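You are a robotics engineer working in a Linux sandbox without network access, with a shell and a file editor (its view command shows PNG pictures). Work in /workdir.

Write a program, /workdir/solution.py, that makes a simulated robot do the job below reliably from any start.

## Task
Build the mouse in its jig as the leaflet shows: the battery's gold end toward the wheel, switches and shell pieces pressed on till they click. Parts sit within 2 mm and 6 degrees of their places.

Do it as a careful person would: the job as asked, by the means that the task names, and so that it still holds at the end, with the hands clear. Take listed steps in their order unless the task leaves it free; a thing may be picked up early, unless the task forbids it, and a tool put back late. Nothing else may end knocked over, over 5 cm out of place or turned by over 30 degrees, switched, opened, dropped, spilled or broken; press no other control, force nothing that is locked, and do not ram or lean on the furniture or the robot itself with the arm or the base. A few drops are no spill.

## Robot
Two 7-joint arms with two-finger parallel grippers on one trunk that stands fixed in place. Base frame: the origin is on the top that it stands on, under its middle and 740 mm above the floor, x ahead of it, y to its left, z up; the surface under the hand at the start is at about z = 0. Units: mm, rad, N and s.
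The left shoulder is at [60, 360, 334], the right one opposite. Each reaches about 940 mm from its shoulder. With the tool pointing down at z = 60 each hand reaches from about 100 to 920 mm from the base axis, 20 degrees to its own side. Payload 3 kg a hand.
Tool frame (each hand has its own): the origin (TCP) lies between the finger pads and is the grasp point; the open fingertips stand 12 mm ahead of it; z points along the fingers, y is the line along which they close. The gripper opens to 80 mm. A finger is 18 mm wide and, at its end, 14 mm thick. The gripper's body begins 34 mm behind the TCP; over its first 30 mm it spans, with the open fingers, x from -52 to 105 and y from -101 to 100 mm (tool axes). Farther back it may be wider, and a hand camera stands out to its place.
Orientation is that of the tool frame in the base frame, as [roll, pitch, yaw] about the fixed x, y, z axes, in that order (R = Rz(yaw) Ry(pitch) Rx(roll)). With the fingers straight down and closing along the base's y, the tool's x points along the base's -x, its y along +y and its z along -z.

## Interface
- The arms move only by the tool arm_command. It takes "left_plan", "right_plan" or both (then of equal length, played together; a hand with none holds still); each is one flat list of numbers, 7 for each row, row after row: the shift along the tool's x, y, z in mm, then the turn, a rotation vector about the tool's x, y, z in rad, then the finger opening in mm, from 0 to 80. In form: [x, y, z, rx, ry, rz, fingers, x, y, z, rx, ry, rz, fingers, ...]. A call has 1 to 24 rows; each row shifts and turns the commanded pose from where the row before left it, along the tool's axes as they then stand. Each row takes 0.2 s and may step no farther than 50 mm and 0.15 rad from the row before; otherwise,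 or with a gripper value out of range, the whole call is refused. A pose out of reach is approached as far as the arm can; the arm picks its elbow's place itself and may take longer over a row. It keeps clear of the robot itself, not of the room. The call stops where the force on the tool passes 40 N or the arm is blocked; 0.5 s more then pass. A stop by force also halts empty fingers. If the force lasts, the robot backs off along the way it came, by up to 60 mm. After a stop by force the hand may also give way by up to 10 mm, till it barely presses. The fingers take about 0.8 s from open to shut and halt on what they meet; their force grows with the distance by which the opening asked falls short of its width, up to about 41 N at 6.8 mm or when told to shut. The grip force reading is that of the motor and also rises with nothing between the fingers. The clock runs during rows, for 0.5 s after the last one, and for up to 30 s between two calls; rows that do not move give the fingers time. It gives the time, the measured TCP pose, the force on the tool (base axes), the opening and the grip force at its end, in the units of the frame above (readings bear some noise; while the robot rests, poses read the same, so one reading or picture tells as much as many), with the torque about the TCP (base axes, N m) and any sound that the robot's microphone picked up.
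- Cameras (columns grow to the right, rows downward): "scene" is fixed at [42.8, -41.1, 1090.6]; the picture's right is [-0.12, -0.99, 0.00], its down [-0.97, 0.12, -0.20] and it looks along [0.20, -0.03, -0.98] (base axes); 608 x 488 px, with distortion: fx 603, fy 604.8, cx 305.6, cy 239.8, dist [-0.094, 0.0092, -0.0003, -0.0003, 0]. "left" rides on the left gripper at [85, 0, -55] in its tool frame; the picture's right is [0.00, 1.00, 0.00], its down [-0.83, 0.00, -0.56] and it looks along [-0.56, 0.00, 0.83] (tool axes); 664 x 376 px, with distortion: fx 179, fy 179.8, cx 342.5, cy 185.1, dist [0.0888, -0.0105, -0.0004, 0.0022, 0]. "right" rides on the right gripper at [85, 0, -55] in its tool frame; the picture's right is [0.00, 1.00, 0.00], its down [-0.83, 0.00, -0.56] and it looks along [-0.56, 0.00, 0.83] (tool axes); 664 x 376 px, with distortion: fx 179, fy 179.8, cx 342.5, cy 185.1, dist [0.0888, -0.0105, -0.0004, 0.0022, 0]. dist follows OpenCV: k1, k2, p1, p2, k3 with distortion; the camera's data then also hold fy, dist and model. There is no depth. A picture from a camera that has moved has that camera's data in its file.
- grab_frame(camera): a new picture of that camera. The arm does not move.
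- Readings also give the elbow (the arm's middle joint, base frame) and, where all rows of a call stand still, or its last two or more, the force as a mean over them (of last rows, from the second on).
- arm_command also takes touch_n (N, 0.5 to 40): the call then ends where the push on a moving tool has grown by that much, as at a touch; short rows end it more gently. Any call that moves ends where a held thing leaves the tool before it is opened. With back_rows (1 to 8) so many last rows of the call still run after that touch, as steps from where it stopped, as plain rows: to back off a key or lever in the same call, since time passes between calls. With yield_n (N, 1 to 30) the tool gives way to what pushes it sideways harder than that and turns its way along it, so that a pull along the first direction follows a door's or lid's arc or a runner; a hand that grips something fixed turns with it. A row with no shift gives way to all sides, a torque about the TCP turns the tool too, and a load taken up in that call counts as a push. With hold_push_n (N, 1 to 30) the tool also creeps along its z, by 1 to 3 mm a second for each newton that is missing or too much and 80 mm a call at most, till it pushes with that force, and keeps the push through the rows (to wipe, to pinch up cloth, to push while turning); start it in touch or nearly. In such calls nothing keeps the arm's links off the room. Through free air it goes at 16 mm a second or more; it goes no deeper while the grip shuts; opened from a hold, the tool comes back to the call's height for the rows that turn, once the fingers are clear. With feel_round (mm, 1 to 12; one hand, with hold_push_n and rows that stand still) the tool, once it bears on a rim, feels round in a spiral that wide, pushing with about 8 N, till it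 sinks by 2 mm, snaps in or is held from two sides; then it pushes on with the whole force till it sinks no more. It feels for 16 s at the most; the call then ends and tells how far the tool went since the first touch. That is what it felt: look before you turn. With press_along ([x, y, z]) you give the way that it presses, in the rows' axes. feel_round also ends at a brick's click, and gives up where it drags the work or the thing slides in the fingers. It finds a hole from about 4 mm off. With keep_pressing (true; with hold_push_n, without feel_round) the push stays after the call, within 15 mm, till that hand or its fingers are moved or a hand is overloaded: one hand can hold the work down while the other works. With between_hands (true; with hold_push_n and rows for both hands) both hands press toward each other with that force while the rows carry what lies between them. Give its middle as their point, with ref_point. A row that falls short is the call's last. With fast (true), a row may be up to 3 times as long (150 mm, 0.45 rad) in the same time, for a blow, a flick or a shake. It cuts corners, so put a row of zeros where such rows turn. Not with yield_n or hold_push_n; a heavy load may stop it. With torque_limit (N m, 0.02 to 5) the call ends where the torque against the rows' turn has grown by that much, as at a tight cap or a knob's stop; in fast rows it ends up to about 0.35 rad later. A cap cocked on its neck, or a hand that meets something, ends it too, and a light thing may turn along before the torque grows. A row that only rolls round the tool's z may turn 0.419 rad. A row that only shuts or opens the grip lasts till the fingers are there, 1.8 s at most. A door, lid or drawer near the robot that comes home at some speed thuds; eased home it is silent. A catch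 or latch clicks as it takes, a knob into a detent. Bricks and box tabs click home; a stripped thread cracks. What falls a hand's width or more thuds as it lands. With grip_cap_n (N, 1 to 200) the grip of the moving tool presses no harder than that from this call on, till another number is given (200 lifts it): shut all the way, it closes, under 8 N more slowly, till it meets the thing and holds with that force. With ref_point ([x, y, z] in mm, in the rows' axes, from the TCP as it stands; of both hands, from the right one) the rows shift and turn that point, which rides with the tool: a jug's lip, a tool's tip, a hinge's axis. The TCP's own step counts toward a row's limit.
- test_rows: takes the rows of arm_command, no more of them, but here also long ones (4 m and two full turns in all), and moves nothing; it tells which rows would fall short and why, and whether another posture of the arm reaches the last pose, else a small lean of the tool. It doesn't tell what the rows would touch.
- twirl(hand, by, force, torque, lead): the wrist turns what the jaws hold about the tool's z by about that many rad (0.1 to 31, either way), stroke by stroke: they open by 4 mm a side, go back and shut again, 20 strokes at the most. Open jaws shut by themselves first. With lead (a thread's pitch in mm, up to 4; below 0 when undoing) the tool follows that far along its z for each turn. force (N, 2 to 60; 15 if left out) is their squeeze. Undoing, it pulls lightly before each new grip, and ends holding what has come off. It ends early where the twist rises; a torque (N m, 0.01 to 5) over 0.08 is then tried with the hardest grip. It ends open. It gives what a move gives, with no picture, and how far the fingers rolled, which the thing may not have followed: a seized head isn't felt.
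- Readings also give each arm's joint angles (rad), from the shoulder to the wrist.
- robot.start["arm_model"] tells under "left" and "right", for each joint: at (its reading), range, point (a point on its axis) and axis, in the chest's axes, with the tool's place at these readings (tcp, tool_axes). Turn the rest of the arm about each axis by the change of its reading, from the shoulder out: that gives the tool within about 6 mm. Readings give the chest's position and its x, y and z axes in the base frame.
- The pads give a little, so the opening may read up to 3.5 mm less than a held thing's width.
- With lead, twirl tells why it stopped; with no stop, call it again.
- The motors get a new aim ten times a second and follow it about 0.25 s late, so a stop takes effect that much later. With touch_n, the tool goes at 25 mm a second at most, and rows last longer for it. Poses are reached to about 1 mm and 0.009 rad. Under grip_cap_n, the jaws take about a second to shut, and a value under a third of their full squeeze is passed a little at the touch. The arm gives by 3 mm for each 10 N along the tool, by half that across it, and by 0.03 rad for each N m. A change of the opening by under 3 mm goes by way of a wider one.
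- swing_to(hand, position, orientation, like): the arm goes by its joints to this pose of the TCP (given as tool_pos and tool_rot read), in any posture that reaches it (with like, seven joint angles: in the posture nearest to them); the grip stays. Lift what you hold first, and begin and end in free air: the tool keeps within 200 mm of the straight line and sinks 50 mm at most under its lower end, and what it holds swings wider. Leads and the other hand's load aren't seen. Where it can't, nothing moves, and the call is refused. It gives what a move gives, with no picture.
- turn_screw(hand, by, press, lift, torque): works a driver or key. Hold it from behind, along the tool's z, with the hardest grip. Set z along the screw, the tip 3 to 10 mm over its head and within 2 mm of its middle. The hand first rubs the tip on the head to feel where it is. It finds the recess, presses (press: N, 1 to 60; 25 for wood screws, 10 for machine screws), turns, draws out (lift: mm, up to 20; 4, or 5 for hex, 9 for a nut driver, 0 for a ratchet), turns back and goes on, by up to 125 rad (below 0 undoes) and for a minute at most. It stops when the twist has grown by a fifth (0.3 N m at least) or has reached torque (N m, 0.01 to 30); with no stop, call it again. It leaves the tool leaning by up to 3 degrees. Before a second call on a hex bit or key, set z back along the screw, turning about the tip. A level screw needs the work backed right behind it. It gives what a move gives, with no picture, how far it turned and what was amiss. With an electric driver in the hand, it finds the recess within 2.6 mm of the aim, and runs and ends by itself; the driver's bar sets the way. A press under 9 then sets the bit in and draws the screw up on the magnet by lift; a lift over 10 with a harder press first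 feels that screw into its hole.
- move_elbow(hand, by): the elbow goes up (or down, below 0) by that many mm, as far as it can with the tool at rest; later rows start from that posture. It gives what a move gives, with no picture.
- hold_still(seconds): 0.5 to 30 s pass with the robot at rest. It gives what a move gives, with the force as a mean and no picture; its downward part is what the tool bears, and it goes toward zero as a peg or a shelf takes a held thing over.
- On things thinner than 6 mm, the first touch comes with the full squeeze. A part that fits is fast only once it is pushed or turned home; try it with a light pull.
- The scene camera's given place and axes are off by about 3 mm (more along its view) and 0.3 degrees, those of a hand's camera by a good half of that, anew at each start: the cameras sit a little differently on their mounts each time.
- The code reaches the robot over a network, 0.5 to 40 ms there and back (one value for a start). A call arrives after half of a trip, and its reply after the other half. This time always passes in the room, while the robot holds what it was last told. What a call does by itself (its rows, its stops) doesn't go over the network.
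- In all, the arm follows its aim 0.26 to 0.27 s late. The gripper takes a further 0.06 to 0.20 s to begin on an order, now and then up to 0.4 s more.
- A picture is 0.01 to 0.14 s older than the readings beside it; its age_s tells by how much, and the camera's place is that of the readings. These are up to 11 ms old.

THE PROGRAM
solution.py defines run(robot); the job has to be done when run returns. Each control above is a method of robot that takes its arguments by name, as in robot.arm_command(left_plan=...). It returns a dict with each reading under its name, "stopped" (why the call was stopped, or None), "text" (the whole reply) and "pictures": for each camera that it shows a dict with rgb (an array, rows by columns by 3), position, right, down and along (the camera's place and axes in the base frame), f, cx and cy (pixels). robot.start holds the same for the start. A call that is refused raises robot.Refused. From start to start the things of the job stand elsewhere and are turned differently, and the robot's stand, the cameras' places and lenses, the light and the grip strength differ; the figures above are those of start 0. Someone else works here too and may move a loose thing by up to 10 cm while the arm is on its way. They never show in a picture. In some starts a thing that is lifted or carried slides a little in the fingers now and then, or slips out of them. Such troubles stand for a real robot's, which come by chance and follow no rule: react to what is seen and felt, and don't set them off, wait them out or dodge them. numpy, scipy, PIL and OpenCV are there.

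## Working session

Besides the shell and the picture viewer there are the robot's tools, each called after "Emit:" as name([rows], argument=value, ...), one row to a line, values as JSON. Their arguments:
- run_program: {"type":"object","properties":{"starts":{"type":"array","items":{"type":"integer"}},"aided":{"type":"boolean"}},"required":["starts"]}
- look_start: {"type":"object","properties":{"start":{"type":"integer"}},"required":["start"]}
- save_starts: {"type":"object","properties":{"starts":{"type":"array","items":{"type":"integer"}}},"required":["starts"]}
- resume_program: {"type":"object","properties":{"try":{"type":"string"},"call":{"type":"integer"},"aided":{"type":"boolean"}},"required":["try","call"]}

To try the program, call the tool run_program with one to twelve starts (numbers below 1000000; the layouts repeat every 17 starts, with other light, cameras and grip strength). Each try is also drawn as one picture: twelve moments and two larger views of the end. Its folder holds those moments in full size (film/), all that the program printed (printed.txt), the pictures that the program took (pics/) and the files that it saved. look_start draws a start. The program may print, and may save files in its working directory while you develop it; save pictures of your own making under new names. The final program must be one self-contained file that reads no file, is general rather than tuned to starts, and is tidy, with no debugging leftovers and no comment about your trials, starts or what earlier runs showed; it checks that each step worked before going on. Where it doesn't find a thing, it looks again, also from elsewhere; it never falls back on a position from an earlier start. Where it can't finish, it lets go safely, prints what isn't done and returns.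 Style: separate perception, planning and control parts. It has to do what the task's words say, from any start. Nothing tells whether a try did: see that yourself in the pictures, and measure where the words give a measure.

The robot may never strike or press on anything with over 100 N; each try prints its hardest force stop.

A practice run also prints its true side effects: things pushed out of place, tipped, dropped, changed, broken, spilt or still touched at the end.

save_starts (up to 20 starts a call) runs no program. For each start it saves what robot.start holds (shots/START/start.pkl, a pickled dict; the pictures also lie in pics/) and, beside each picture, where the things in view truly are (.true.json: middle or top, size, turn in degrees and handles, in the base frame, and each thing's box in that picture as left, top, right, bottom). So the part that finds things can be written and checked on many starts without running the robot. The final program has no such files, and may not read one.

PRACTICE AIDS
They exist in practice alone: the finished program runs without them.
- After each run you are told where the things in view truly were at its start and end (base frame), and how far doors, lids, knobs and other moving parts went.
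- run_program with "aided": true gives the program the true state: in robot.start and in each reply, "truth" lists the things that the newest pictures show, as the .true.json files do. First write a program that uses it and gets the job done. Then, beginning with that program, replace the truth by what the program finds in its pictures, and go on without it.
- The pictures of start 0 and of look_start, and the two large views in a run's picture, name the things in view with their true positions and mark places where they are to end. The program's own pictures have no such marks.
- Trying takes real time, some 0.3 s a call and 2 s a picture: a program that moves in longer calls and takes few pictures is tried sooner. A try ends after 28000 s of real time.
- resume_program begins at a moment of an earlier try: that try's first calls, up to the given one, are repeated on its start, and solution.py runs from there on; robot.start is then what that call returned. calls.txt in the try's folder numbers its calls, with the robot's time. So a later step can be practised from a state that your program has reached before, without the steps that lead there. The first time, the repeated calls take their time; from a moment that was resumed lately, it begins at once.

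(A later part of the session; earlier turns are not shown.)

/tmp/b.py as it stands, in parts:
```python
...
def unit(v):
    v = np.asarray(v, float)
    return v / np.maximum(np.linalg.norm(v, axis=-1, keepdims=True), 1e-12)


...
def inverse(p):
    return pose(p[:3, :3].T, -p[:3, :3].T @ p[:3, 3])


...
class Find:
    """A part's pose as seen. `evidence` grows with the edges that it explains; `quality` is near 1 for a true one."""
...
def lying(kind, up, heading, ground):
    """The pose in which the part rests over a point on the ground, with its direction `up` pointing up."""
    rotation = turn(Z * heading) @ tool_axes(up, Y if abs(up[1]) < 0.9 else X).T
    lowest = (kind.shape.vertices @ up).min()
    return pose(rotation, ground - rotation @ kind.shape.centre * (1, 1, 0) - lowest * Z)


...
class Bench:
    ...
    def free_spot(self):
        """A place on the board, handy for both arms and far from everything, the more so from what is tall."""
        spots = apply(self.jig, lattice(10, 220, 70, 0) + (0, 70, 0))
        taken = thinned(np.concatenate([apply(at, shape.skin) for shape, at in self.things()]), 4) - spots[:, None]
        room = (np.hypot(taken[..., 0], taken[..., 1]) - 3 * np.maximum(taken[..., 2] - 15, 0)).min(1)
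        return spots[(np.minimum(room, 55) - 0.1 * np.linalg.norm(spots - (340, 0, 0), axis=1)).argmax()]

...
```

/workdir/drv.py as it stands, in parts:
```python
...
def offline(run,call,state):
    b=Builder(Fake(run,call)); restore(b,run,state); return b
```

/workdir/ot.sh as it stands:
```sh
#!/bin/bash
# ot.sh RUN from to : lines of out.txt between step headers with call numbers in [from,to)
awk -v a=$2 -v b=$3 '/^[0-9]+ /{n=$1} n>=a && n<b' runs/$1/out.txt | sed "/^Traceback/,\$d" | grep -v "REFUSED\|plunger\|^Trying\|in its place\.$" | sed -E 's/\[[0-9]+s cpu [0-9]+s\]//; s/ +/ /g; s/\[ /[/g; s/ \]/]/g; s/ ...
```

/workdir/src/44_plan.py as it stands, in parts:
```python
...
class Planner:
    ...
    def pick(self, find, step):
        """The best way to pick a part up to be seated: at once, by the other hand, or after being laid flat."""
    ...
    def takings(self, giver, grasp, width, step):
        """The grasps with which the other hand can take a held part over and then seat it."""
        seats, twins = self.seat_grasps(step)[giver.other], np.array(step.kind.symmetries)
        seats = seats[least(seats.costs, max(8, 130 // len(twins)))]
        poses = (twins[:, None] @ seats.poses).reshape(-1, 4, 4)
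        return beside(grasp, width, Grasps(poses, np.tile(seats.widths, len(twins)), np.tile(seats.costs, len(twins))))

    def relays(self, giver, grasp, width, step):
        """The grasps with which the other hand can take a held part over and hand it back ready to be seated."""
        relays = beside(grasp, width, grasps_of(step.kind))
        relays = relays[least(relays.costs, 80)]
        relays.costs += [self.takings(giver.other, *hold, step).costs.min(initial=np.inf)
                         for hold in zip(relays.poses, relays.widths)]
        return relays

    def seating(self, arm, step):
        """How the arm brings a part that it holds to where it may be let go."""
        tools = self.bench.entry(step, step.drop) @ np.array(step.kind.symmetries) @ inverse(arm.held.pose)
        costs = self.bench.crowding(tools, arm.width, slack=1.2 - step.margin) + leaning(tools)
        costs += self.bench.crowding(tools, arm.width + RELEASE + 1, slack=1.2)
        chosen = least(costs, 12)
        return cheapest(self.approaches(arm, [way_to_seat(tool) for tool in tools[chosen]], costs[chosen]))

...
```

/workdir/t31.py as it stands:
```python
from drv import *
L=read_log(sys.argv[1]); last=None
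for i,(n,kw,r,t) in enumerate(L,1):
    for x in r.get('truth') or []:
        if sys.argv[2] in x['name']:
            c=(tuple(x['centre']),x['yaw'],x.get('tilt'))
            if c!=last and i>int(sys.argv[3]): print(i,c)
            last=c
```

```bash
cd /workdir && ./ot.sh 045_start155 300 660 | cut -c1-130 | grep -v "still\|held\|poke\|hover\|base \|in mouse" | head -60; python t31.py 045_start155 wheel 240 | head -5; grep -h "in mouse" runs/04[3-5]*/out.txt | awk '$(NF-1)>0.55 && $NF>0.55' | head -30; grep -l "in mouse" runs/04[3-5]*/out.txt
```

```text
300 wheel [826s cpu 248s 524M]
 board 302 [0.04 -0.19 0.] [-0. -0. 0.] 1.87
 review 307 [0.81 1.91 0.02] [0.1 2.1 -0.5] 0.44
 in seat 323 [-4.07 0.37 2.81] [0.5 -0. 0.4] 0.26
 examined 348 [291. 24. 16.] 11 2 False ('wheel', ([305.1, 0.3, 25.8]), 1.01)
 review 354 [-0.08 0.18 -0.13] [0. -0. -1.4] 1.05
 again 0.9 0.25 cost 2.1
 grasp right [-0.07 -0.02 0.38] [-0.1 0.2 0.] width 6.2 of 7.2 [-0.7 -0.4 0.8] 0
377 battery [969s cpu 314s 524M]
 again 1.0 0.3 cost 2.8
 grasp right [-0.6 -0.04 0.29] [-0. -0. -0.1] width 12.8 of 14.0 [0.1 -1.5 -0.7] 0
 tuck [-0.09 -1.3 -0.8] [0.8 -0.6 0.4]
401 weight [997s cpu 320s 524M]
 again 1.1 0.12 cost 3.3
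 grasp right [0.19 -0.05 -0.13] [0.1 -0. -0.1] width 9.4 of 10.9 [0.6 -0.2 0.2] 0
431 weight [1035s cpu 330s 524M]
 again 1.11 0.11 cost 4.2
 grasp right [-0.03 -0.27 0.2] [0.1 0. -0.1] width 9.5 of 10.9 [-0.4 -0.5 -0.1] 0
461 speed key [1072s cpu 339s 524M]
 again 0.98 0.11 cost 4.2
 grasp left [-0.44 0.3 -0.1] [-0. 0.1 0.] width 1.5 of 2.1 [-0.3 0.1 0.1] 0.5
!! 474 it slipped out of the fingers 
474 speed key [1087s cpu 342s 524M]
 board 476 [-0.13 0.14 -0.] [-0. -0. 0.1] 1.74
 examined 483 [323. -239. 19.] 195 2 False ('speed key', ([320.5, -241.8, 14.1]), 1.06)
 again 0.88 0.07 cost 2.6
 grasp left [-0.11 -0.07 -0.14] [0.1 0.1 -0.] width 8.4 of 9.0 [-0.3 -0.4 0.9] 0
520 nose strip [1145s cpu 349s 524M]
 again 0.95 0.14 cost 7.0
 grasp right [0.46 0.05 -0.36] [0.1 -0.1 0.1] width 8.5 of 9.4 [-0.6 0.1 0.2] 0
 grasp left [-0.28 -0.37 0.08] [-0.1 -0.2 0.] width 8.5 of 9.4 [-0.2 -0.2 0.2] 0
583 left button [1225s cpu 357s 524M]
 again 1.0 2.1 cost 5.2
!! 588 it is no longer where it was seen 
588 left button [1231s cpu 358s 524M]
 board 590 [0.01 0.19 -0.] [-0. -0. 0.1] 1.65
 review 596 [-1.38 1.79 -0.52] [-0.1 0. -1.6] 1.08
 again 1.0 0.28 cost 5.2
 grasp left [-0.33 -0.06 -0.12] [-0.1 0. -0.1] width 9.1 of 10.0 [-0.1 0.7 -0.6] 0
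 grasp right [0.19 0.22 0.11] [0. -0.2 0.] width 52.6 of 55.1 [3.5 1.3 0.5] 0
!! 634 it slipped out of the fingers 
634 left button [1284s cpu 364s 524M]
 board 636 [0.24 0.1 -0.] [-0. -0. -0.1] 1.74
 examined 644 [367. 15. 25.] 832 2 False ('left button', ([370.8, 22.4, 21.9]), 1.22)
 again 1.16 0.34 cost 5.3
 grasp right [0.36 -0.3 0.76] [0.2 -0.1 -0.2] width 53.4 of 56.0 [0. -0.3 4.1] 1.2
!! 653 it slipped out of the fingers 
654 left button [1304s cpu 370s 524M]
 board 656 [0.01 -0.07 -0.] [-0. -0. -0.2] 1.86
 examined 664 [364. 19. 25.] 1008 2 False ('left button', ([370.3, 22.8, 22.]), 1.19)
 again 1.15 0.4 cost 5.7
 grasp right [-0.47 -0.11 -0.54] [-0. 0.1 0.1] width 53.0 of 56.0 [0. 0.1 0.3] 0.6
 grasp left [0.51 0.59 0.46] [0.1 -0.1 0.] width 36.4 of 37.3 [1.2 0.5 0.5] 0
 grasp right [-0.1 -0.26 0.35] [0.1 0.1 0.] width 53.9 of 56.0 [-0.1 -0.1 -0.1] 0
!! 742 it slid in the fingers 
251 ((305.0, 1.0, 26.0), -90.0, 18)
361 ((305.0, 0.0, 26.0), -91.0, 18)
362 ((306.0, 0.0, 93.0), -91.0, 18)
364 ((334.0, -86.0, 92.0), -90.0, 17)
366 ((334.0, -87.0, 59.0), -90.0, 17)
  in mouse 412 [ -0. -24.  10.] 1.02 0.84
  in mouse 537 [ -1. -23.  10.] 1.02 0.88
  in mouse 691 [ -2. -23.  11.] 0.98 0.9
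  in mouse 832 [ -2. -24.  11.] 0.85 0.78
  in mouse 980 [ -1. -22.  10.] 1.07 1.02
  in mouse 1130 [ -1. -23.   9.] 1.1 1.06
  in mouse 1310 [ -1. -26.  10.] 1.0 0.88
  in mouse 1487 [ -2. -26.  10.] 1.02 0.86
  in mouse 1647 [ -2. -26.  10.] 0.94 0.88
  in mouse 1829 [ -2. -26.  10.] 0.92 0.86
  in mouse 2016 [ -2. -26.  10.] 0.97 0.86
  in mouse 2174 [ -2. -27.  10.] 1.0 0.88
  in mouse 304 [ 0. 12. 10.] 1.23 1.06
  in mouse 572 [-13.  36.  25.] 1.14 1.04
  in mouse 341 [-13.  36.  25.] 1.03 0.88
  in mouse 502 [-0. 34. 24.] 0.96 1.03
  in mouse 247 [ 0. 12. 11.] 1.41 1.28
  in mouse 517 [-1. 34. 24.] 0.98 1.02
  in mouse 722 [ 18. -22.  11.] 1.08 1.47
  in mouse 423 [-0. 34. 25.] 0.99 0.91
  in mouse 375 [ 18. -23.  11.] 1.24 1.19
  in mouse 701 [20. 13. 12.] 0.57 0.81
  in mouse 701 [-20.   7.  13.] 0.81 0.68
  in mouse 728 [-20.  -6.   9.] 0.71 0.64
  in mouse 728 [-20.  -5.  17.] 0.67 0.56
  in mouse 728 [-21.  11.  13.] 0.77 0.59
  in mouse 728 [-15. -38.   9.] 0.61 0.64
  in mouse 728 [ 16. -35.   6.] 0.72 0.7
  in mouse 728 [ 14. -45.   8.] 0.63 0.6
  in mouse 728 [  4. -53.   9.] 0.68 0.73
runs/043_start139/out.txt
runs/043_start140/out.txt
runs/043_start141/out.txt
runs/043_start142/out.txt
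runs/043_start143/out.txt
runs/043_start145/out.txt
runs/044_start146/out.txt
runs/044_start147/out.txt
runs/044_start150/out.txt
runs/044_start151/out.txt
runs/044_start152/out.txt
runs/044_start153/out.txt
runs/045_start155/out.txt
```

```bash
cd /workdir && grep -h -A4 "of 37.3" runs/03[3-9]*/out.txt runs/04*/out.txt | grep -v REFUSED | cut -c1-110 | head -40; cat > t41.py <<'E'
from drv import *
import glob
run='042_start137'
sts=sorted(int(f.split('_')[-1][:-4]) for f in glob.glob(f'runs/{run}/state_*.pkl'))
for i,h,up in ((10,0.3,(-.91,.21,.36)),(11,1.9,(.9,.21,.39))):
  c,step=sts[i],STEPS[i]; k=step.kind
  b=offline(run,c,c)
  b.bench.loose=[f for f in b.bench.loose if f.kind is not k]
  f=Find(k,lying(k,unit(up),h,b.bench.free_spot())); b.bench.loose.append(f)
  for n in range(3):
    a=b.planner.pick(f,step); g=inverse(f.pose)@a.path[-1]; b.planner.tried[step].append(g)
    a.arm.held=Find(k,inverse(g)); a.arm.readings[a.arm.side+'_grip_width']=53.7
    T,R=b.planner.takings(a.arm,g,53.7,step),b.planner.relays(a.arm,g,53.7,step); s=b.planner.seating(a.arm,step)
    print(n,round(a.cost,1),g[:3,3],'seat',s and s.cost,'take',T.costs.min(),T.widths[T.costs.argmin()],'relay',R.costs.min(),R.widths[R.costs.argmin()])
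E
python t41.py
```

```text
  grasp right [-0.09 -0.15  0.93] [ 0.  -0.   0.1] width 37.1 of 37.3 [1.4 1.2 0.3] 1.2
  held 3 [0.41 0.94 0.08] [-6.6 -0.3  0.8] 78 0.61 37.1
  held 2 [-0.49 -0.   -0.01] [-1.6 -0.5  0. ] 115 0.92 37.1
  grasp left [-0.26 -0.1   0.25] [ 0.2 -0.1  0.1] width 54.2 of 56.0 [-0.4  0.7  1.6] 0
--
  grasp left [-0.72 -0.16 -0.08] [0.  0.  0.1] width 37.5 of 37.3 [ 0.6  0.8 -0.6] 1.2
  held 3 [ 0.66 -0.46  0.82] [ 6.7 -0.   0.9] 74 0.65 37.5
  held 2 [ 0.22 -0.22 -0.24] [2.9 0.3 0.1] 90 0.79 37.5
  grasp right [ 0.44 -0.44 -0.33] [ 0.2 -0.   0.1] width 54.1 of 56.0 [ 1.4 -0.6  0.2] 0
  held 3 [-0.05 -0.09  0.37] [-0.3 -1.   0. ] 118 0.85 54.1
--
  grasp left [0.51 0.59 0.46] [ 0.1 -0.1  0. ] width 36.4 of 37.3 [1.2 0.5 0.5] 0
  held 3 [-0.65 -0.3   0.21] [-1.2 -0.3 -0.8] 81 0.76 35.9
  held 2 [ 0.04 -0.35 -1.3 ] [-3.   7.6 -0.2] 78 0.68 35.7
  grasp right [-0.1  -0.26  0.35] [0.1 0.1 0. ] width 53.9 of 56.0 [-0.1 -0.1 -0.1] 0
  held 3 [-0.21 -0.07  0.79] [0.3 3.  2.1] 129 0.93 53.9
--
  grasp right [-0.5   0.39 -0.16] [ 0.1 -0.1  0.1] width 36.3 of 37.3 [ 0.7 -0.4 -0.5] 0
  held 3 [-0.01 -0.1   1.05] [-5.   2.2  0.5] 67 0.65 35.4
  held 2 [-0.46 -0.24  0.19] [-2.5 -0.4 -2.1] 93 0.81 35.3
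  grasp left [-0.2  -0.13 -0.06] [ 0.1  0.1 -0.1] width 54.0 of 56.0 [-0.2  0.  -1.1] 0
--
  grasp right [ 0.34 -0.12  0.12] [ 0.   0.1 -0.1] width 37.1 of 37.3 [ 0.5 -0.2 -0.2] 1.2
  held 3 [0.61 0.75 1.28] [-4.3  0.7 -0.2] 101 0.76 37.1
  held 2 [-0.89  0.04 -0.36] [-2.3 -1.   0.4] 127 0.97 37.1
  grasp left [-0.35 -0.28 -0.3 ] [ 0.   0.1 -0.1] width 53.3 of 55.1 [-0.6  0.   0.3] 0
  held 3 [-0.74  0.12  1.2 ] [-0.1  1.   0.1] 109 0.78 53.3
0 8.9 [-21.27  31.37  15.23] seat None take inf 55.06753518163982 relay 4.213343215387573 37.3114554580124
1 9.2 [-23.14  32.04  10.14] seat None take inf 55.06753518163982 relay 4.214741866806808 37.3114554580124
2 9.2 [-19.41  30.7   20.33] seat None take inf 55.06753518163982 relay 4.201217827599754 37.3114554580124
0 6.6 [18.89 30.6  20.09] seat None take inf 55.06753518163981 relay 4.52338756866874 37.42044976265021
1 7.7 [23.9  32.52 14.74] seat None take inf 55.06753518163981 relay 4.1951294835114155 37.42044976265021
2 7.9 [20.98 31.31 14.88] seat None take inf 55.06753518163981 relay 4.524818352267555 37.42044976265021
```

```bash
cd /workdir && ls && wc -l src/*.py && cat src/61_scout.py
```

```text
__pycache__
avg.py
build.py
cam.py
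db.pkl
dev.py
dev_a.py
dev_b.py
dev_c.py
dev_d.py
dev_s.py
dev_t.py
drv.py
e.py
ed.py
final.py
fitm.py
fs.py
fv.py
hs.py
lg.py
lib.py
lint.py
mdl.py
mont.py
ot.sh
pics
pp.py
qs.py
runs
shots
solution.py
src
src_bak41
src_bak44
src_old1
src_old2
st.py
start0
sv.py
t.py
t1.py
t10.py
t11.py
t12.py
t13.py
t14.py
t15.py
t16.py
t17.py
t18.py
t19.py
t2.py
t20.py
t21.py
t22.py
t23.py
t24.py
t25.py
t26.py
t27.py
t28.py
t3.py
t30.py
t31.py
t32.py
t33.py
t34.py
t35.py
t36.py
t37.py
t38.py
t39.py
t4.py
t40.py
t41.py
t5.py
t6.py
t7.py
t8.py
t9.py
truth.py
v
vw.py
wrap.py
    97 src/00_head.py
    84 src/10_mesh.py
   247 src/15_parts.py
    36 src/17_hand.py
   249 src/20_view.py
    75 src/22_calib.py
   249 src/24_fit.py
   212 src/26_survey.py
   203 src/40_kin.py
   269 src/42_grasp.py
   480 src/44_plan.py
   184 src/60_arm.py
   254 src/61_scout.py
   388 src/62_builder.py
  3027 total
# =============================================================================
# CONTROL: looking for things
# =============================================================================

CLOSE = 105.0
MEDIUM = 150.0
FAR = 180.0
# The hand's heading and lean, and where the jig then lies in the tool frame.
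CALIBRATION_VIEWS = ((0.3, -0.3, ((55, 100, 79), (95, 0, 79), (55, -100, 79))),
                     (-1.3, 0, ((0, 0, 79), (50, 0, 137), (20, 60, 97))),
                     (-2.8, -0.3, ((55, 100, 79), (95, 0, 79), (55, -100, 79), (20, 0, 79))))


def from_above(directions):
    return 4 * (1 - directions[:, 2])


class Scout:
    """Carries the hands' cameras about and keeps the bench up to date."""

    def __init__(self, robot, arms, bench, planner):
        self.robot, self.arms, self.bench, self.planner = robot, arms, bench, planner
        self.last_seen = None
        self.mouse_pictures = []

    def clear_view(self):
        for arm in self.arms:
            high = raised(pose(DOWN, arm.pose[:3, 3]), 340)
            arm.move(high, shifted(high, X * min(450 - high[0, 3], 0)))
        for arm in sorted(self.arms, key=lambda arm: -arm.pose[1, 3] * np.sign(arm.kin.shoulder[1])):
            arm.park()

    def overviews(self):
        """Pictures of the whole table: from the scene camera, then from each hand held high."""
        data = self.robot.grab_frame(camera="scene")["pictures"]["scene"]
        yield Picture(data, stated_pose(data))
        for arm in self.arms:
            arm.travel(pose(turn(Y * 0.4) @ DOWN, arm.aim[:3, 3] * (0.95, 0.25, 0.75)))
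            picture = arm.picture()
            arm.park()
            yield picture

    def find_board(self):
        """Finds the jig, and by its pins the true places of the hands' cameras."""
        self.clear_view()
        self.bench.set_jig(needed(next((jig for jig in map(find_jig, self.overviews()) if jig is not None), None),
                                  "the jig was not found"))
        self.bench.set_jig(needed(find_jig(self.look(self.bench.jig[:3, 3], from_above, 200)), "the jig was not found"))
        for arm in self.arms:
            arm.other.park()
            if self.calibrate(arm) < 15:
                raise Setback("the jig's pins were not found")

    def calibrate(self, arm):
        shots, side = [], np.sign(arm.kin.shoulder[1])
        for heading, lean, places in CALIBRATION_VIEWS:
            rotation = turn(Z * side * heading) @ turn(Y * lean) @ DOWN
            tools = np.array([raised(pose(rotation, self.bench.jig[:3, 3] - rotation @ place), 85) for place in places])
            for tool in tools[self.planner.hand_clearance(tools) > 10]:
                approach = cheapest(self.planner.approaches(arm, [[tool]], [0], arm.other.balls))
                if approach:
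                    arm.follow(approach)
                    shots.append(arm.shot())
        jig, sightings = arm.camera.calibrate(shots, self.bench.jig)
        self.bench.set_jig(jig)
        print('  calibrated', arm.side, sightings, pstr(jig), pstr(arm.camera.error))
        return sightings

    def follow_board(self):
        """Sees by the mouse whether the work board has been pushed, with all that lies on it."""
        base, picture = self.bench.base, self.look(self.bench.base[:3, 3], from_above, MEDIUM)
        mouse = find_near(self.bench.mouse(), [picture], base, [], reach=(50, 50, 0), sway=(0, 0, 0.2),
                          leeway=SLIDING * (50, 50, 1, 1, 1, 5))
        print('  board', LOG.n, dstr(mouse.pose, base), round(mouse.quality, 2))
        if mouse.quality > 0.7 and separation(mouse.pose, base)[0] > 3:
            self.bench.move_board(mouse.pose @ inverse(base))

    def look(self, target, price, distance):
        for _ in range(4):
            approach = self.planner.viewpoint(target, distance, price)
            try:
                if approach:
                    approach.arm.other.park()
                    approach.arm.follow(approach)
                    return approach.arm.picture()
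            except Setback as e:
                print('  !!', e, approach.postures)
                approach.arm.move(shifted(approach.arm.aim, 30 * Z))
        raise Setback("no camera can be brought there")

    def look_aside(self, target, pictures, marks=None, without=(), distance=CLOSE):
        """A close picture at a clear angle to the others, from where the marks are not hidden."""
        marks = np.r_[target[:2], self.bench.level(target) + 2][None] if marks is None else marks

        def cost(directions):
            angles = np.arccos(np.clip(directions @ unit([p.pose[:3, 3] - target for p in pictures]).T, -1, 1))
            return 3 * np.square(angles - 1).sum(1) + 1.5 * self.bench.hiding(marks, directions, without)

        return self.look(target, cost, distance)

    def look_twice(self, find, target):
        above = self.look(target, from_above, CLOSE)
        return [above, self.look_aside(target, [above], find.marks, [find])]

    def examine(self, place, sought=None):
        """Looks closely at a place and notes the parts that lie there."""
        pictures = [self.look(place, from_above, CLOSE)]
        ground, kinds = GroundMap(pictures[0], self.bench), dict.fromkeys(step.kind for step in self.bench.unfitted())
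        for spot in itertools.islice(iter(lambda: ground.spot_at(place), None), 3):
            find = None
            for count, any_way in ((2, False), (3, False), (3, True))[:3 if spot.weight > 35 else 1]:
                if len(pictures) < count:
                    pictures.append(self.look_aside(place, pictures))
                fresh = ground.identify(spot, pictures, kinds, sought, any_way)
                find = max(fresh, find, key=merit) if any_way else fresh
                if find and find.quality > 0.72:
                    break
            print('  examined', LOG.n, place.round(), round(spot.weight), len(pictures), any_way, find and (find.kind.name, find.centre.round(1), round(float(find.quality), 2)))
            if find is None:
                break
            find.sure = np.linalg.norm(find.centre - place) < 20
            self.bench.add(find)
        return ground

    def search(self, sought, half_width, reach=np.inf):
        """Looks over the table, outward from where a part was last seen, for one kind or for all that is missing."""
        def wanted():
            return [sought] * (len(self.bench.known(sought)) <= count) if sought else self.bench.missing()

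        count = len(self.bench.known(sought))
        hunt = Hunt(self.bench, self.last_seen * (1, 1, 0), half_width, reach)
        while wanted() and len(hunt.examined) < 30:
            (promise, place), target = hunt.best_lead(wanted()), hunt.next_target()
            if target is None and (place is None or np.isfinite(reach) and promise < 0.8):
                return
            with contextlib.suppress(Setback):
                if promise > 1.2 or target is None:
                    hunt.examined.append(place)
                    hunt.add(self.examine(place, sought), place)
                else:
                    hunt.give_up(target)
                    hunt.add(GroundMap(self.look(target, from_above, FAR), self.bench), target)

    def survey(self):
        """Finds all the parts. The wheel comes in a stand, where it is looked at when its turn comes."""
        self.bench.loose = [Find(WHEEL, self.bench.jig @ WHEEL_STAND)]
        self.last_seen = self.bench.jig[:3, 3]
        self.search(None, 390)

    def review(self, find):
        """Measures a loose part anew, and forgets it if it is no longer there."""
        fresh = find_near(find.kind, self.look_twice(find, find.centre), find.pose, self.bench.scenery([find]),
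                          reach=(5, 5, 0), sway=(0, 0, 0.3), leeway=RESTING)
        print('  review', LOG.n, dstr(fresh.pose, find.pose, find.kind.shape.centre), round(fresh.quality, 2))
        self.forget(find)
        fresh.sure, fresh.steady = True, mismatch(find.kind, fresh.pose, find.pose) < 1.5
        fresh.misses = find.misses * fresh.steady
        if fresh.misses > 1:
            self.bench.phantoms.append(fresh)
        elif fresh.quality > (0.4 if fresh.steady else np.clip(0.8 * find.quality, 0.4, 0.6)):
            self.bench.loose.append(fresh)

    def forget(self, find):
        self.bench.loose.remove(find)
        self.last_seen = find.centre

    def seek(self, kind):
        """Looks ever more widely for one more part of a kind, and tells whether it was found."""
        count = len(self.bench.known(kind))
        searches = [lambda: self.search(kind, 560, 120), lambda: self.search(kind, 390),
                    self.survey_anew, lambda: self.search(kind, 560)]
        over_mouse = np.linalg.norm((self.last_seen - self.bench.base[:3, 3])[:2]) < 90
        searches.insert(1 if over_mouse else 2, lambda: self.search_mouse(kind))
        while searches and len(self.bench.known(kind)) <= count:
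            searches.pop(0)()
        return len(self.bench.known(kind)) > count

    def locate(self, kind):
        """A loose part of this kind, seen from close by."""
        for attempt in range(8):
            if not self.bench.known(kind) and not self.seek(kind):
                break
            find = self.bench.known(kind)[-1]
            if find.sure:
                return find
            self.review(find)
            if attempt and not self.bench.known(kind):
                self.bench.phantoms.append(find)
        raise Defeat("it was not found")

    def survey_anew(self):
        """Finds all the parts again, since one may have been moved or taken for another."""
        self.bench.loose, self.bench.phantoms = self.bench.known(WHEEL), []
        self.search(None, 390)

    def search_mouse(self, kind):
        """Looks for a part that has fallen onto the mouse: three pictures suggest where, two more must bear it out."""
        middle, things, finds = apply(self.bench.base, DECK * Z), self.bench.things(), []
        pictures = [self.look(middle, from_above, MEDIUM)]
        places = apply(self.bench.base, lattice(20, 30, 60, 0))
        places = [place for place in places if may_have_colours(pictures[0], place + DECK * Z, kind)]
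        places.sort(key=lambda place: np.linalg.norm(place - self.last_seen))
        while places and len(pictures) < 5:
            pictures.append(self.look_aside(middle, pictures, middle[None] + 20 * Z, distance=130))
        for step in self.bench.unfitted():
            if places and step.kind is kind:
                find = find_near(kind, pictures, shifted(self.bench.goal(step), 2 * Z), things)
                print('  in seat', LOG.n, dstr(find.pose, self.bench.goal(step)), round(float(find.quality), 2))
                if find.quality > (0.5 if kind in SHELLS else 0.75):
                    self.bench.loose.append(replace(find, sure=True))
                    return
        for place, height in itertools.product(places, (4, 15)):
            guess = find_lying(kind, pictures[:3], place + height * Z, 14, things, True)
            find = judge(kind, views_of(pictures[3:], guess.centre, 1.3 * kind.shape.radius, things=things), guess.pose)
            print('  in mouse', LOG.n, apply(inverse(self.bench.base), find.centre).round(), round(float(guess.quality), 2), round(float(find.quality), 2))
            if min(guess.quality, find.quality) > 0.58 and self.bench.is_possible(find):
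                finds.append(replace(find, sure=True))
                if find.quality > 0.75:
                    break
        self.bench.loose += sorted(finds, key=merit)[-1:]

    def checks(self, step):
        """Finds the mouse, which has play in the jig, and the newest part in it: from two sides, then from four."""
        part = Find(step.kind, self.bench.goal(step))
        target = (part.centre + self.bench.base[:3, 3]) / 2
        pictures = self.mouse_pictures = self.look_twice(part, target)
        for count in (2, 4):
            while len(pictures) < count:
                pictures.append(self.look_aside(target, pictures, part.marks))
            others = [(HOLDERS, self.bench.jig), (step.kind.shape, part.pose)]
            mouse = find_near(self.bench.mouse(), pictures, self.bench.base, others,
                              reach=(3, 3, 0), sway=(0, 0, 0.031), leeway=SLIDING, fine=True)
            self.bench.move_base(mouse.pose)
            scene = step.kind, pictures, self.bench.goal(step), self.bench.things()
            find = find_near(*scene)
            if step.clicks:
                seated = find_near(*scene, reach=(0, 0, 0), sway=(0, 0, 0), leeway=TIGHT)
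                find = seated if seated.quality > 0.8 * find.quality else find
            print('  base', LOG.n, pstr(inverse(self.bench.jig) @ mouse.pose), round(mouse.quality, 2), 'placed', dstr(inverse(mouse.pose) @ find.pose, inverse(mouse.pose) @ self.bench.goal(step), step.kind.shape.centre), round(find.quality, 2), truly(find))
            yield find

    def displaced(self):
        """The steps whose parts lie loosely in the mouse and, by the last check's pictures, are no longer in place."""
        steps = []
        for step, part in self.bench.fitted.items():
            if step.kind in (WHEEL, BATTERY, WEIGHT):
                things = self.bench.things([part])
                directions = unit([picture.pose[:3, 3] - part.centre for picture in self.mouse_pictures])
                if self.bench.hiding(part.marks, directions, [part]).min() < 0.5:
                    find = find_near(step.kind, self.mouse_pictures, part.pose, things,
                                     reach=(1, 1, 0), sway=(0, 0, 0), leeway=RESTING)
                    print('   still', step.kind.name, round(find.quality, 2), dstr(find.pose, part.pose))
                    steps += [step] * bool(find.quality < 0.4 or np.linalg.norm(find.centre - part.centre) > 1.5)
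        return steps
```

```bash
cd /workdir && cat src/62_builder.py
```

```text
# =============================================================================
# CONTROL: building the mouse
# =============================================================================

class Builder:
    """Fits the parts one after the other, and makes sure of each."""

    def __init__(self, robot):
        readings = dict(robot.start)
        chest = np.array(readings["chest position"])
        room = Room([readings["arm_model"][side]["point"][0] + chest for side in ("left", "right")])
        self.ear = Ear()
        self.arms = left, right = [Arm(robot, side, readings, room, self.ear) for side in ("left", "right")]
        left.other, right.other = right, left
        self.bench = Bench(room)
        self.planner = Planner(self.bench, self.arms)
        self.scout = Scout(robot, self.arms, self.bench, self.planner)
        self.placed = set()
        self.glances = []
        self.stumbles = 0
        self.unsettled = False

    def pick(self, find, approach):
        arm, tool = approach.arm, approach.path[-1]
        arm.other.park()
        arm.opening = approach.opening
        arm.follow(approach, 2)
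        tool = shifted(tool, Z * max(0.3 - self.bench.finger_height(tool[None], approach.opening)[0], 0))
        picture = arm.picture()
        again = find_near(find.kind, [picture], find.pose, self.bench.scenery([find]), sway=(0, 0, 0.1), leeway=TIGHT)
        print('  again', round(again.quality, 2), round(drift(again, find, picture.pose), 2), 'cost', round(approach.cost, 1))
        if again.quality < 0.25 and not find.steady or drift(again, find, picture.pose) > 1.5:
            find.sure = False
            arm.travel(approach.path[0])
            raise Setback("it is no longer where it was seen")
        if not self.grasp(arm, tool, approach, find):
            find.sure = False
            arm.travel(*approach.path[1::-1], step=20)
            raise Setback("the fingers missed it")
        self.scout.forget(find)
        self.stumbles = 0
        arm.travel(approach.lift, approach.path[0], step=20)
        return arm

    def grasp(self, arm, tool, approach, find):
        """Closes the fingers on a part at a tool pose close ahead, and tells whether they hold it."""
        spare = max(1.5 - self.bench.finger_height(tool[None], approach.opening)[0], 0)
        arm.travel(shifted(tool, 15 * approach.retreat), rest=2)
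        arm.glide(shifted(tool, 12 * approach.retreat))
        arm.glide(shifted(tool, spare * Z))
        if np.linalg.norm(arm.force) > 8:
            print('  bumped', arm.force)
            arm.reach.refused.append(arm.joints)
            return False
        if spare:
            arm.move(shifted(arm.aim, Z * min(tool[2, 3] - arm.pose[2, 3], 0)), step=0.4, rest=1, touch_n=3)
        arm.set_fingers(0, GENTLE if approach.makeshift else GRIP)
        print('  grasp', arm.side, dstr(arm.pose, tool), 'width', arm.width, 'of', round(approach.width, 1), arm.force, round(spare, 1))
        if arm.width < EMPTY or abs(arm.width - approach.width + 1) > 2.5 and not approach.makeshift:
            find.misses += arm.width < EMPTY
            arm.reach.refused.append(arm.joints)
            arm.set_fingers(max(approach.opening, arm.width + RELEASE + 1))
            return False
        error = apply(inverse(tool), arm.pose[:3, 3]) * (1, 0, 1)
        held = squared(find.kind, shifted(inverse(tool) @ find.pose, -error), approach.width)
        arm.held, self.glances = Find(find.kind, held, quality=1.0), []
        return True

    def find_held(self, arm, pictures):
        leeway = (2, 0.5, 2, 0.01, 0.1, 0.01) if len(pictures) > 1 else TIGHT
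        find = find_near(arm.held.kind, pictures, arm.held.pose, self.bench.things(), arm.side,
                         reach=(4, 2, 4), sway=(0.1, 0.4, 0.1), leeway=leeway)
        print('  held', len(pictures), dstr(find.pose, arm.held.pose, find.kind.shape.centre), round(find.evidence), round(find.quality, 2), arm.width)
        return find

    def has_slid(self, arm):
        """Whether the hand's own camera sees the part otherwise than in all its glances since the part last moved."""
        find = self.find_held(arm, [arm.picture()])
        slid = min(drift(find, other, arm.camera.mount) for other in [arm.held, *self.glances]) > 1.2
        self.glances += [find] * bool(slid)
        return slid

    def check_hold(self, arm, width):
        if abs(arm.width - width) > 0.35 or self.has_slid(arm):
            raise Setback("it slid in the fingers")

    def meet(self, hold, visit, stages=None):
        visit.arm.park()
        hold.arm.swing(hold.postures[-1], hold.path[-1])
        visit.arm.follow(visit, stages)

    def inspect(self, arm):
        """Measures with both hands' cameras how the part lies in the fingers."""
        pictures = [arm.picture()]
        for _ in range(2):
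            cameras = [apply(inverse(picture.hands[arm.side][1]), picture.pose[:3, 3]) for picture in pictures]
            self.meet(*needed(self.planner.inspection(arm, cameras), "it cannot be shown to the other hand"))
            pictures.append(arm.other.picture())
            arm.other.travel(backed(arm.other.aim, STAND_OFF))
        before, arm.held = arm.held, self.find_held(arm, pictures)
        self.glances *= bool(mismatch(before.kind, before.pose, arm.held.pose) < 0.8)
        self.glances.append(self.find_held(arm, pictures[:1]))

    def pass_on(self, give, take):
        giver, taker = give.arm, take.arm
        taker.opening = take.opening
        self.meet(give, take, 2)
        giver.held = self.find_held(giver, [giver.picture(), taker.picture()])
        part = Find(giver.held.kind, giver.pose @ giver.held.pose)
        if not self.grasp(taker, part.pose @ take.grasp, take, part):
            taker.travel(backed(taker.aim, 20), backed(taker.aim, STAND_OFF), step=20)
            raise Setback("the other hand missed it")
        giver.release()
        giver.travel(backed(giver.aim, 20), backed(giver.aim, STAND_OFF), step=20)
        return taker

    def lay_down(self, arm, step=None):
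        lay = needed(self.planner.laying(arm, step), "it cannot be laid down")
        arm.other.park()
        arm.follow(lay, 1)
        arm.travel(shifted(lay.path[-1], 12 * Z), rest=1)
        arm.move(shifted(lay.path[-1], -8 * Z), step=0.85, touch_n=3)
        kind, place = arm.held.kind, apply(arm.pose, arm.held.centre)
        print('  laid', LOG.n, place.round(), dstr(arm.pose, lay.path[-1]), (arm.pose @ arm.held.pose)[2, :3])
        arm.release()
        arm.travel(backed(arm.aim, 2), backed(arm.aim, 5))
        arm.set_fingers(arm.opening + 2.5 * RELEASE)
        arm.travel(backed(arm.aim, 15), raised(backed(arm.aim, 15)), step=15)
        return place, kind

    def rake(self, find, approach, stroke):
        arm, tool = approach.arm, approach.path[-1]
        arm.other.park()
        arm.opening = approach.opening
        arm.follow(approach, 2)
        self.scout.forget(find)
        arm.travel(shifted(tool, 20 * approach.retreat), rest=3)
        arm.glide(shifted(tool, 17 * approach.retreat))
        arm.glide(tool)
        arm.move(shifted(tool, stroke), step=4, touch_n=8)
        arm.travel(shifted(arm.aim, 35 * approach.retreat), approach.path[0], step=20)
        self.scout.examine(find.centre + stroke, find.kind)

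    def relocate(self, find, step=None):
        """Carries a part to a free spot, or first measures it for that, and tells whether it can be grasped at all."""
        approach = self.planner.makeshift_pick(find)
        if approach and not find.sure:
            self.scout.review(find)
        elif approach:
            arm = self.pick(find, approach)
            had_room = np.linalg.norm((find.centre - self.bench.free_spot())[:2]) < 25
            self.scout.examine(*self.lay_down(arm, step if had_room else None))
        return approach is not None

    def make_room(self, find, step):
        """Moves a part that lies awkwardly to a better spot, or else a part that is in its way."""
        neighbours = self.bench.around(find, 1, 45)
        doubtful = [other for other in neighbours if not other.sure]
        for other in doubtful:
            self.scout.review(other)
        if doubtful or self.relocate(find, step) or any(map(self.relocate, neighbours)):
            return
        raking = self.planner.raking(find)
        if raking:
            self.rake(find, *raking)
        elif not any(map(self.relocate, self.bench.around(find, 45, 110))):
            find.sure = False
            raise Setback("there is no room to grasp it")

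    def take_up(self, step):
        for _ in range(6):
            find = self.scout.locate(step.kind)
            approach = self.planner.pick(find, step)
            if not approach:
                self.make_room(find, step)
                continue
            self.planner.tried[step].append(inverse(find.pose) @ approach.path[-1])
            arm = self.pick(find, approach)
            if not approach.makeshift:
                return arm
            self.scout.examine(*self.lay_down(arm, step))
        raise Setback("there is no room to grasp it")

    def fetch(self, step):
        """Gets the part into a hand, held so that it can be seated; gives that hand's way to the seat."""
        arm = next((arm for arm in self.arms if arm.held), None)
        doubtful = arm is not None
        self.stumbles += doubtful
        self.planner.seat_grasps.cache_clear()
        for _ in range(7):
            arm = arm or self.take_up(step)
            if doubtful or step.kind in STEMMED or self.has_slid(arm):
                self.inspect(arm)
            known = arm.held.kind is step.kind and arm.held.quality > 0.2 and self.stumbles < 3
            approach = known and self.planner.seating(arm, step)
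            if approach:
                return approach
            meeting = known and self.planner.meeting(arm, step)
            if meeting:
                arm, doubtful = self.pass_on(*meeting), True
            else:
                self.scout.examine(*self.lay_down(arm, step if known else None))
                arm, doubtful = None, False
        raise Setback("no grasp was found with which it can be seated")

    def seat(self, step, approach):
        arm, width = approach.arm, approach.arm.width
        goal = twin_nearest(step.kind, self.bench.entry(step, 0), approach.path[-1] @ arm.held.pose)
        arm.other.park()
        arm.follow(approach, 1)
        self.check_hold(arm, width)
        above = self.bench.base[:3, :3] @ (0, -step.berth, max(step.lead, 7) + 8)
        hover = shifted(goal, above) @ inverse(arm.held.pose)
        arm.travel(hover, rest=1)
        print('  hover', LOG.n, arm.side, pstr(inverse(arm.held.pose)))
        self.check_hold(arm, width)
        arm.glide(shifted(hover, -2 * Z))
        snaps = self.ear.snaps
        self.insert(arm, step, goal)
        if step.clicks and not step.drop and self.ear.snaps == snaps:
            arm.move(shifted(goal, -6 * Z) @ inverse(arm.held.pose), step=0.7, touch_n=PUSH)
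            print('   push', dstr(arm.pose @ arm.held.pose, goal, step.foot), vars(self.ear))
        self.tuck(arm, step, 0.7, 3.0)
        self.placed.add(step)
        arm.release()
        self.lift_off(arm)

    def tuck(self, arm, step, rise, force):
        if step.tuck:
            start = shifted(arm.aim, rise * Z)
            arm.move(start, shifted(start, -step.tuck * self.bench.base[:3, 1]), step=0.5, rest=1, touch_n=force)
            print('   tuck', (arm.pose - start)[:3, 3] @ self.bench.base[:3, :3], arm.force)

    @staticmethod
    def lift_off(arm):
        arm.travel(*(shifted(arm.aim, height * Z) for height in (1, 3, 6, 12, 20)), raised(shifted(arm.aim, 20 * Z)))

    def insert(self, arm, step, goal):
        """Lowers the part till it touches, again and again round the place, till it sinks into its seat."""
        tool, target = goal @ inverse(arm.held.pose), apply(goal, step.foot)
        hole, error = Hole(self.bench.base[:3, :3], step.doubt), np.zeros(3)
        width, snaps = arm.width, self.ear.snaps
        for attempt in range(18):
            aim = hole.likeliest() - error
            arm.glide(shifted(tool, aim + Z * (step.lead + 1.5)))
            arm.move(shifted(tool, aim + Z * (step.drop - 1.5)), step=0.7, touch_n=min(4 + 2 * attempt, 8))
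            foot = apply(arm.pose @ arm.held.pose, step.foot) - target
            print('   poke', foot @ self.bench.base[:3, :3], *vars(self.ear).values(), arm.width)
            if self.ear.snaps > snaps or foot[2] < step.gate:
                return
            if abs(arm.width - width) > 1.2:
                raise Setback("it turned in the fingers")
            hole.missed(foot)
            error += 0.4 * ((foot - aim) * (1, 1, 0) - error)
        raise Setback("it did not go into its seat")

    def press(self, step, approach, height):
        """Presses a part, which stands about this far above its place, home with the shut fingers."""
        arm, tool = approach.arm, approach.path[-1]
        arm.other.park()
        arm.opening = 0.0
        arm.follow(approach, 1)
        arm.travel(shifted(tool, Z * (height + 16)), rest=2)
        arm.glide(shifted(tool, Z * (height + 8)))
        arm.move(shifted(tool, -6 * Z), step=0.85, touch_n=PUSH if step.kind in (SWITCH, *SHELLS) else GENTLE)
        self.tuck(arm, step, 0.0, PUSH)
        print('   press', step.kind.name, LOG.n, dstr(arm.pose, tool), vars(self.ear), apply(inverse(self.bench.base), tool[:3, 3]), tool[:3, 2])
        self.lift_off(arm)

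    def unfastened(self):
        """How many of the parts that are in and should click have not done so, or have come off again."""
        return sum(step.clicks for step in self.placed) - self.ear.snaps + self.ear.pops

    def refasten(self, spare=0):
        """Presses the fitted parts, the slender ones first, till all that have come off have clicked again."""
        for step in sorted(reversed(self.bench.fitted), key=lambda step: step.kind not in (NOSE, KEY)):
            for _ in range(4):
                pops = self.ear.pops
                approach = step.clicks and self.unfastened() > spare and self.planner.pressing(step)
                if approach:
                    self.press(step, approach, 0)
                if self.ear.pops == pops:
                    break

    def is_home(self, step, find, offset, angle, pressed):
        """Whether a part sits well. Once something has popped off, a missing click may be another part's."""
        if step.clicks:
            return self.unfastened() <= 0 or pressed and self.ear.pops and find.quality > 0.5 and offset < 1.2
        return find.quality > 0.3 and offset < 1.7 and angle < 0.1

    def take_stock(self, step):
        """After a setback, sees where the board is and where a part has fallen, which may be into its own seat."""
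        self.unsettled = False
        self.scout.follow_board()
        for arm in self.arms:
            lost, arm.lost = arm.lost, None
            if lost and not arm.other.held and lost.kind in self.bench.missing():
                self.scout.last_seen = lost.centre
                self.scout.seek(lost.kind)
                for find in self.bench.known(step.kind):
                    if mismatch(step.kind, find.pose, self.bench.goal(step)) < 4:
                        self.scout.forget(find)
                        self.placed.add(step)

    def fit(self, step):
        """Puts a part in its place, presses it home if need be, and makes sure that it sits there."""
        print(LOG.n, step.kind.name, dump(self), clock())
        if self.unsettled:
            self.take_stock(step)
        if step not in self.placed:
            self.seat(step, self.fetch(step))
        for pressed in range(3):
            for find in self.scout.checks(step):
                goal = Find(step.kind, self.bench.goal(step))
                offset, angle = np.linalg.norm(find.centre - goal.centre), separation(find.pose, goal.pose)[1]
                if self.is_home(step, find, offset, angle, pressed):
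                    self.bench.fitted[step] = goal if step.clicks else find
                    return
                if step.clicks and find.quality > 0.5:
                    break
            if find.quality < 0.45 or offset > 6 or angle > 0.3 or pressed == 2:
                break
            self.refasten(spare=step.clicks)
            self.press(step, needed(self.planner.pressing(step), "there is no room to press it"), offset)
        self.placed.remove(step)
        self.scout.last_seen = goal.centre
        if find.quality > 0.8:
            self.bench.loose.append(replace(find, sure=True))
        raise Setback("it does not sit in its place")

    def recover(self):
        """Brings both hands into free air."""
        self.unsettled = True
        for arm in sorted(self.arms, key=lambda arm: arm.held is not None):
            arm.aim = arm.pose
            if separation(arm.pose, arm.other.pose)[0] < STAND_OFF:
                arm.move(backed(arm.aim, STAND_OFF), step=20)
            elif arm.pose[2, 3] < CARRY_HEIGHT - 5:
                arm.move(raised(arm.aim), step=15)

    def persist(self, job, tries):
        """Tries a job till it works; the last setback is passed on."""
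        for _ in range(tries - 1):
            try:
                return job()
            except Setback as reason:
                print('!!', LOG.n, reason, LOG.setback())
                print(f"Trying again, since {reason}.")
                with contextlib.suppress(Setback):
                    self.recover()
        return job()

    def build(self):
        self.persist(self.scout.find_board, 3)
        self.scout.survey()
        for step in STEPS:
            self.persist(functools.partial(self.fit, step), 14)
            for earlier in self.scout.displaced():
                del self.bench.fitted[earlier]
                self.persist(functools.partial(self.fit, earlier), 10)
            self.persist(self.refasten, 3)
            print(f"The {step.kind.name} is in its place.")

    def finish(self):
        """Lays down what is still held and takes the hands away."""
        self.recover()
        for arm in self.arms:
            if arm.held:
                self.lay_down(arm)
        for arm in self.arms:
            arm.park()


def run(robot):
    builder = Builder(robot)
    try:
        builder.build()
        if builder.unfastened() > 0:
            print(f"All parts are in, but {builder.unfastened()} came off and did not click again.")
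        else:
            print("The mouse is built.")
    except (Setback, Defeat, robot.Refused) as reason:
        names = [step.kind.name for step in builder.bench.unfitted()]
        print(f"Stopped at the {names[0]}: {reason}. Not fitted: {', '.join(names)}.")
    try:
        builder.persist(builder.finish, 3)
    except (Setback, Defeat, robot.Refused) as reason:
        print(f"The hands could not be taken away: {reason}.")
```

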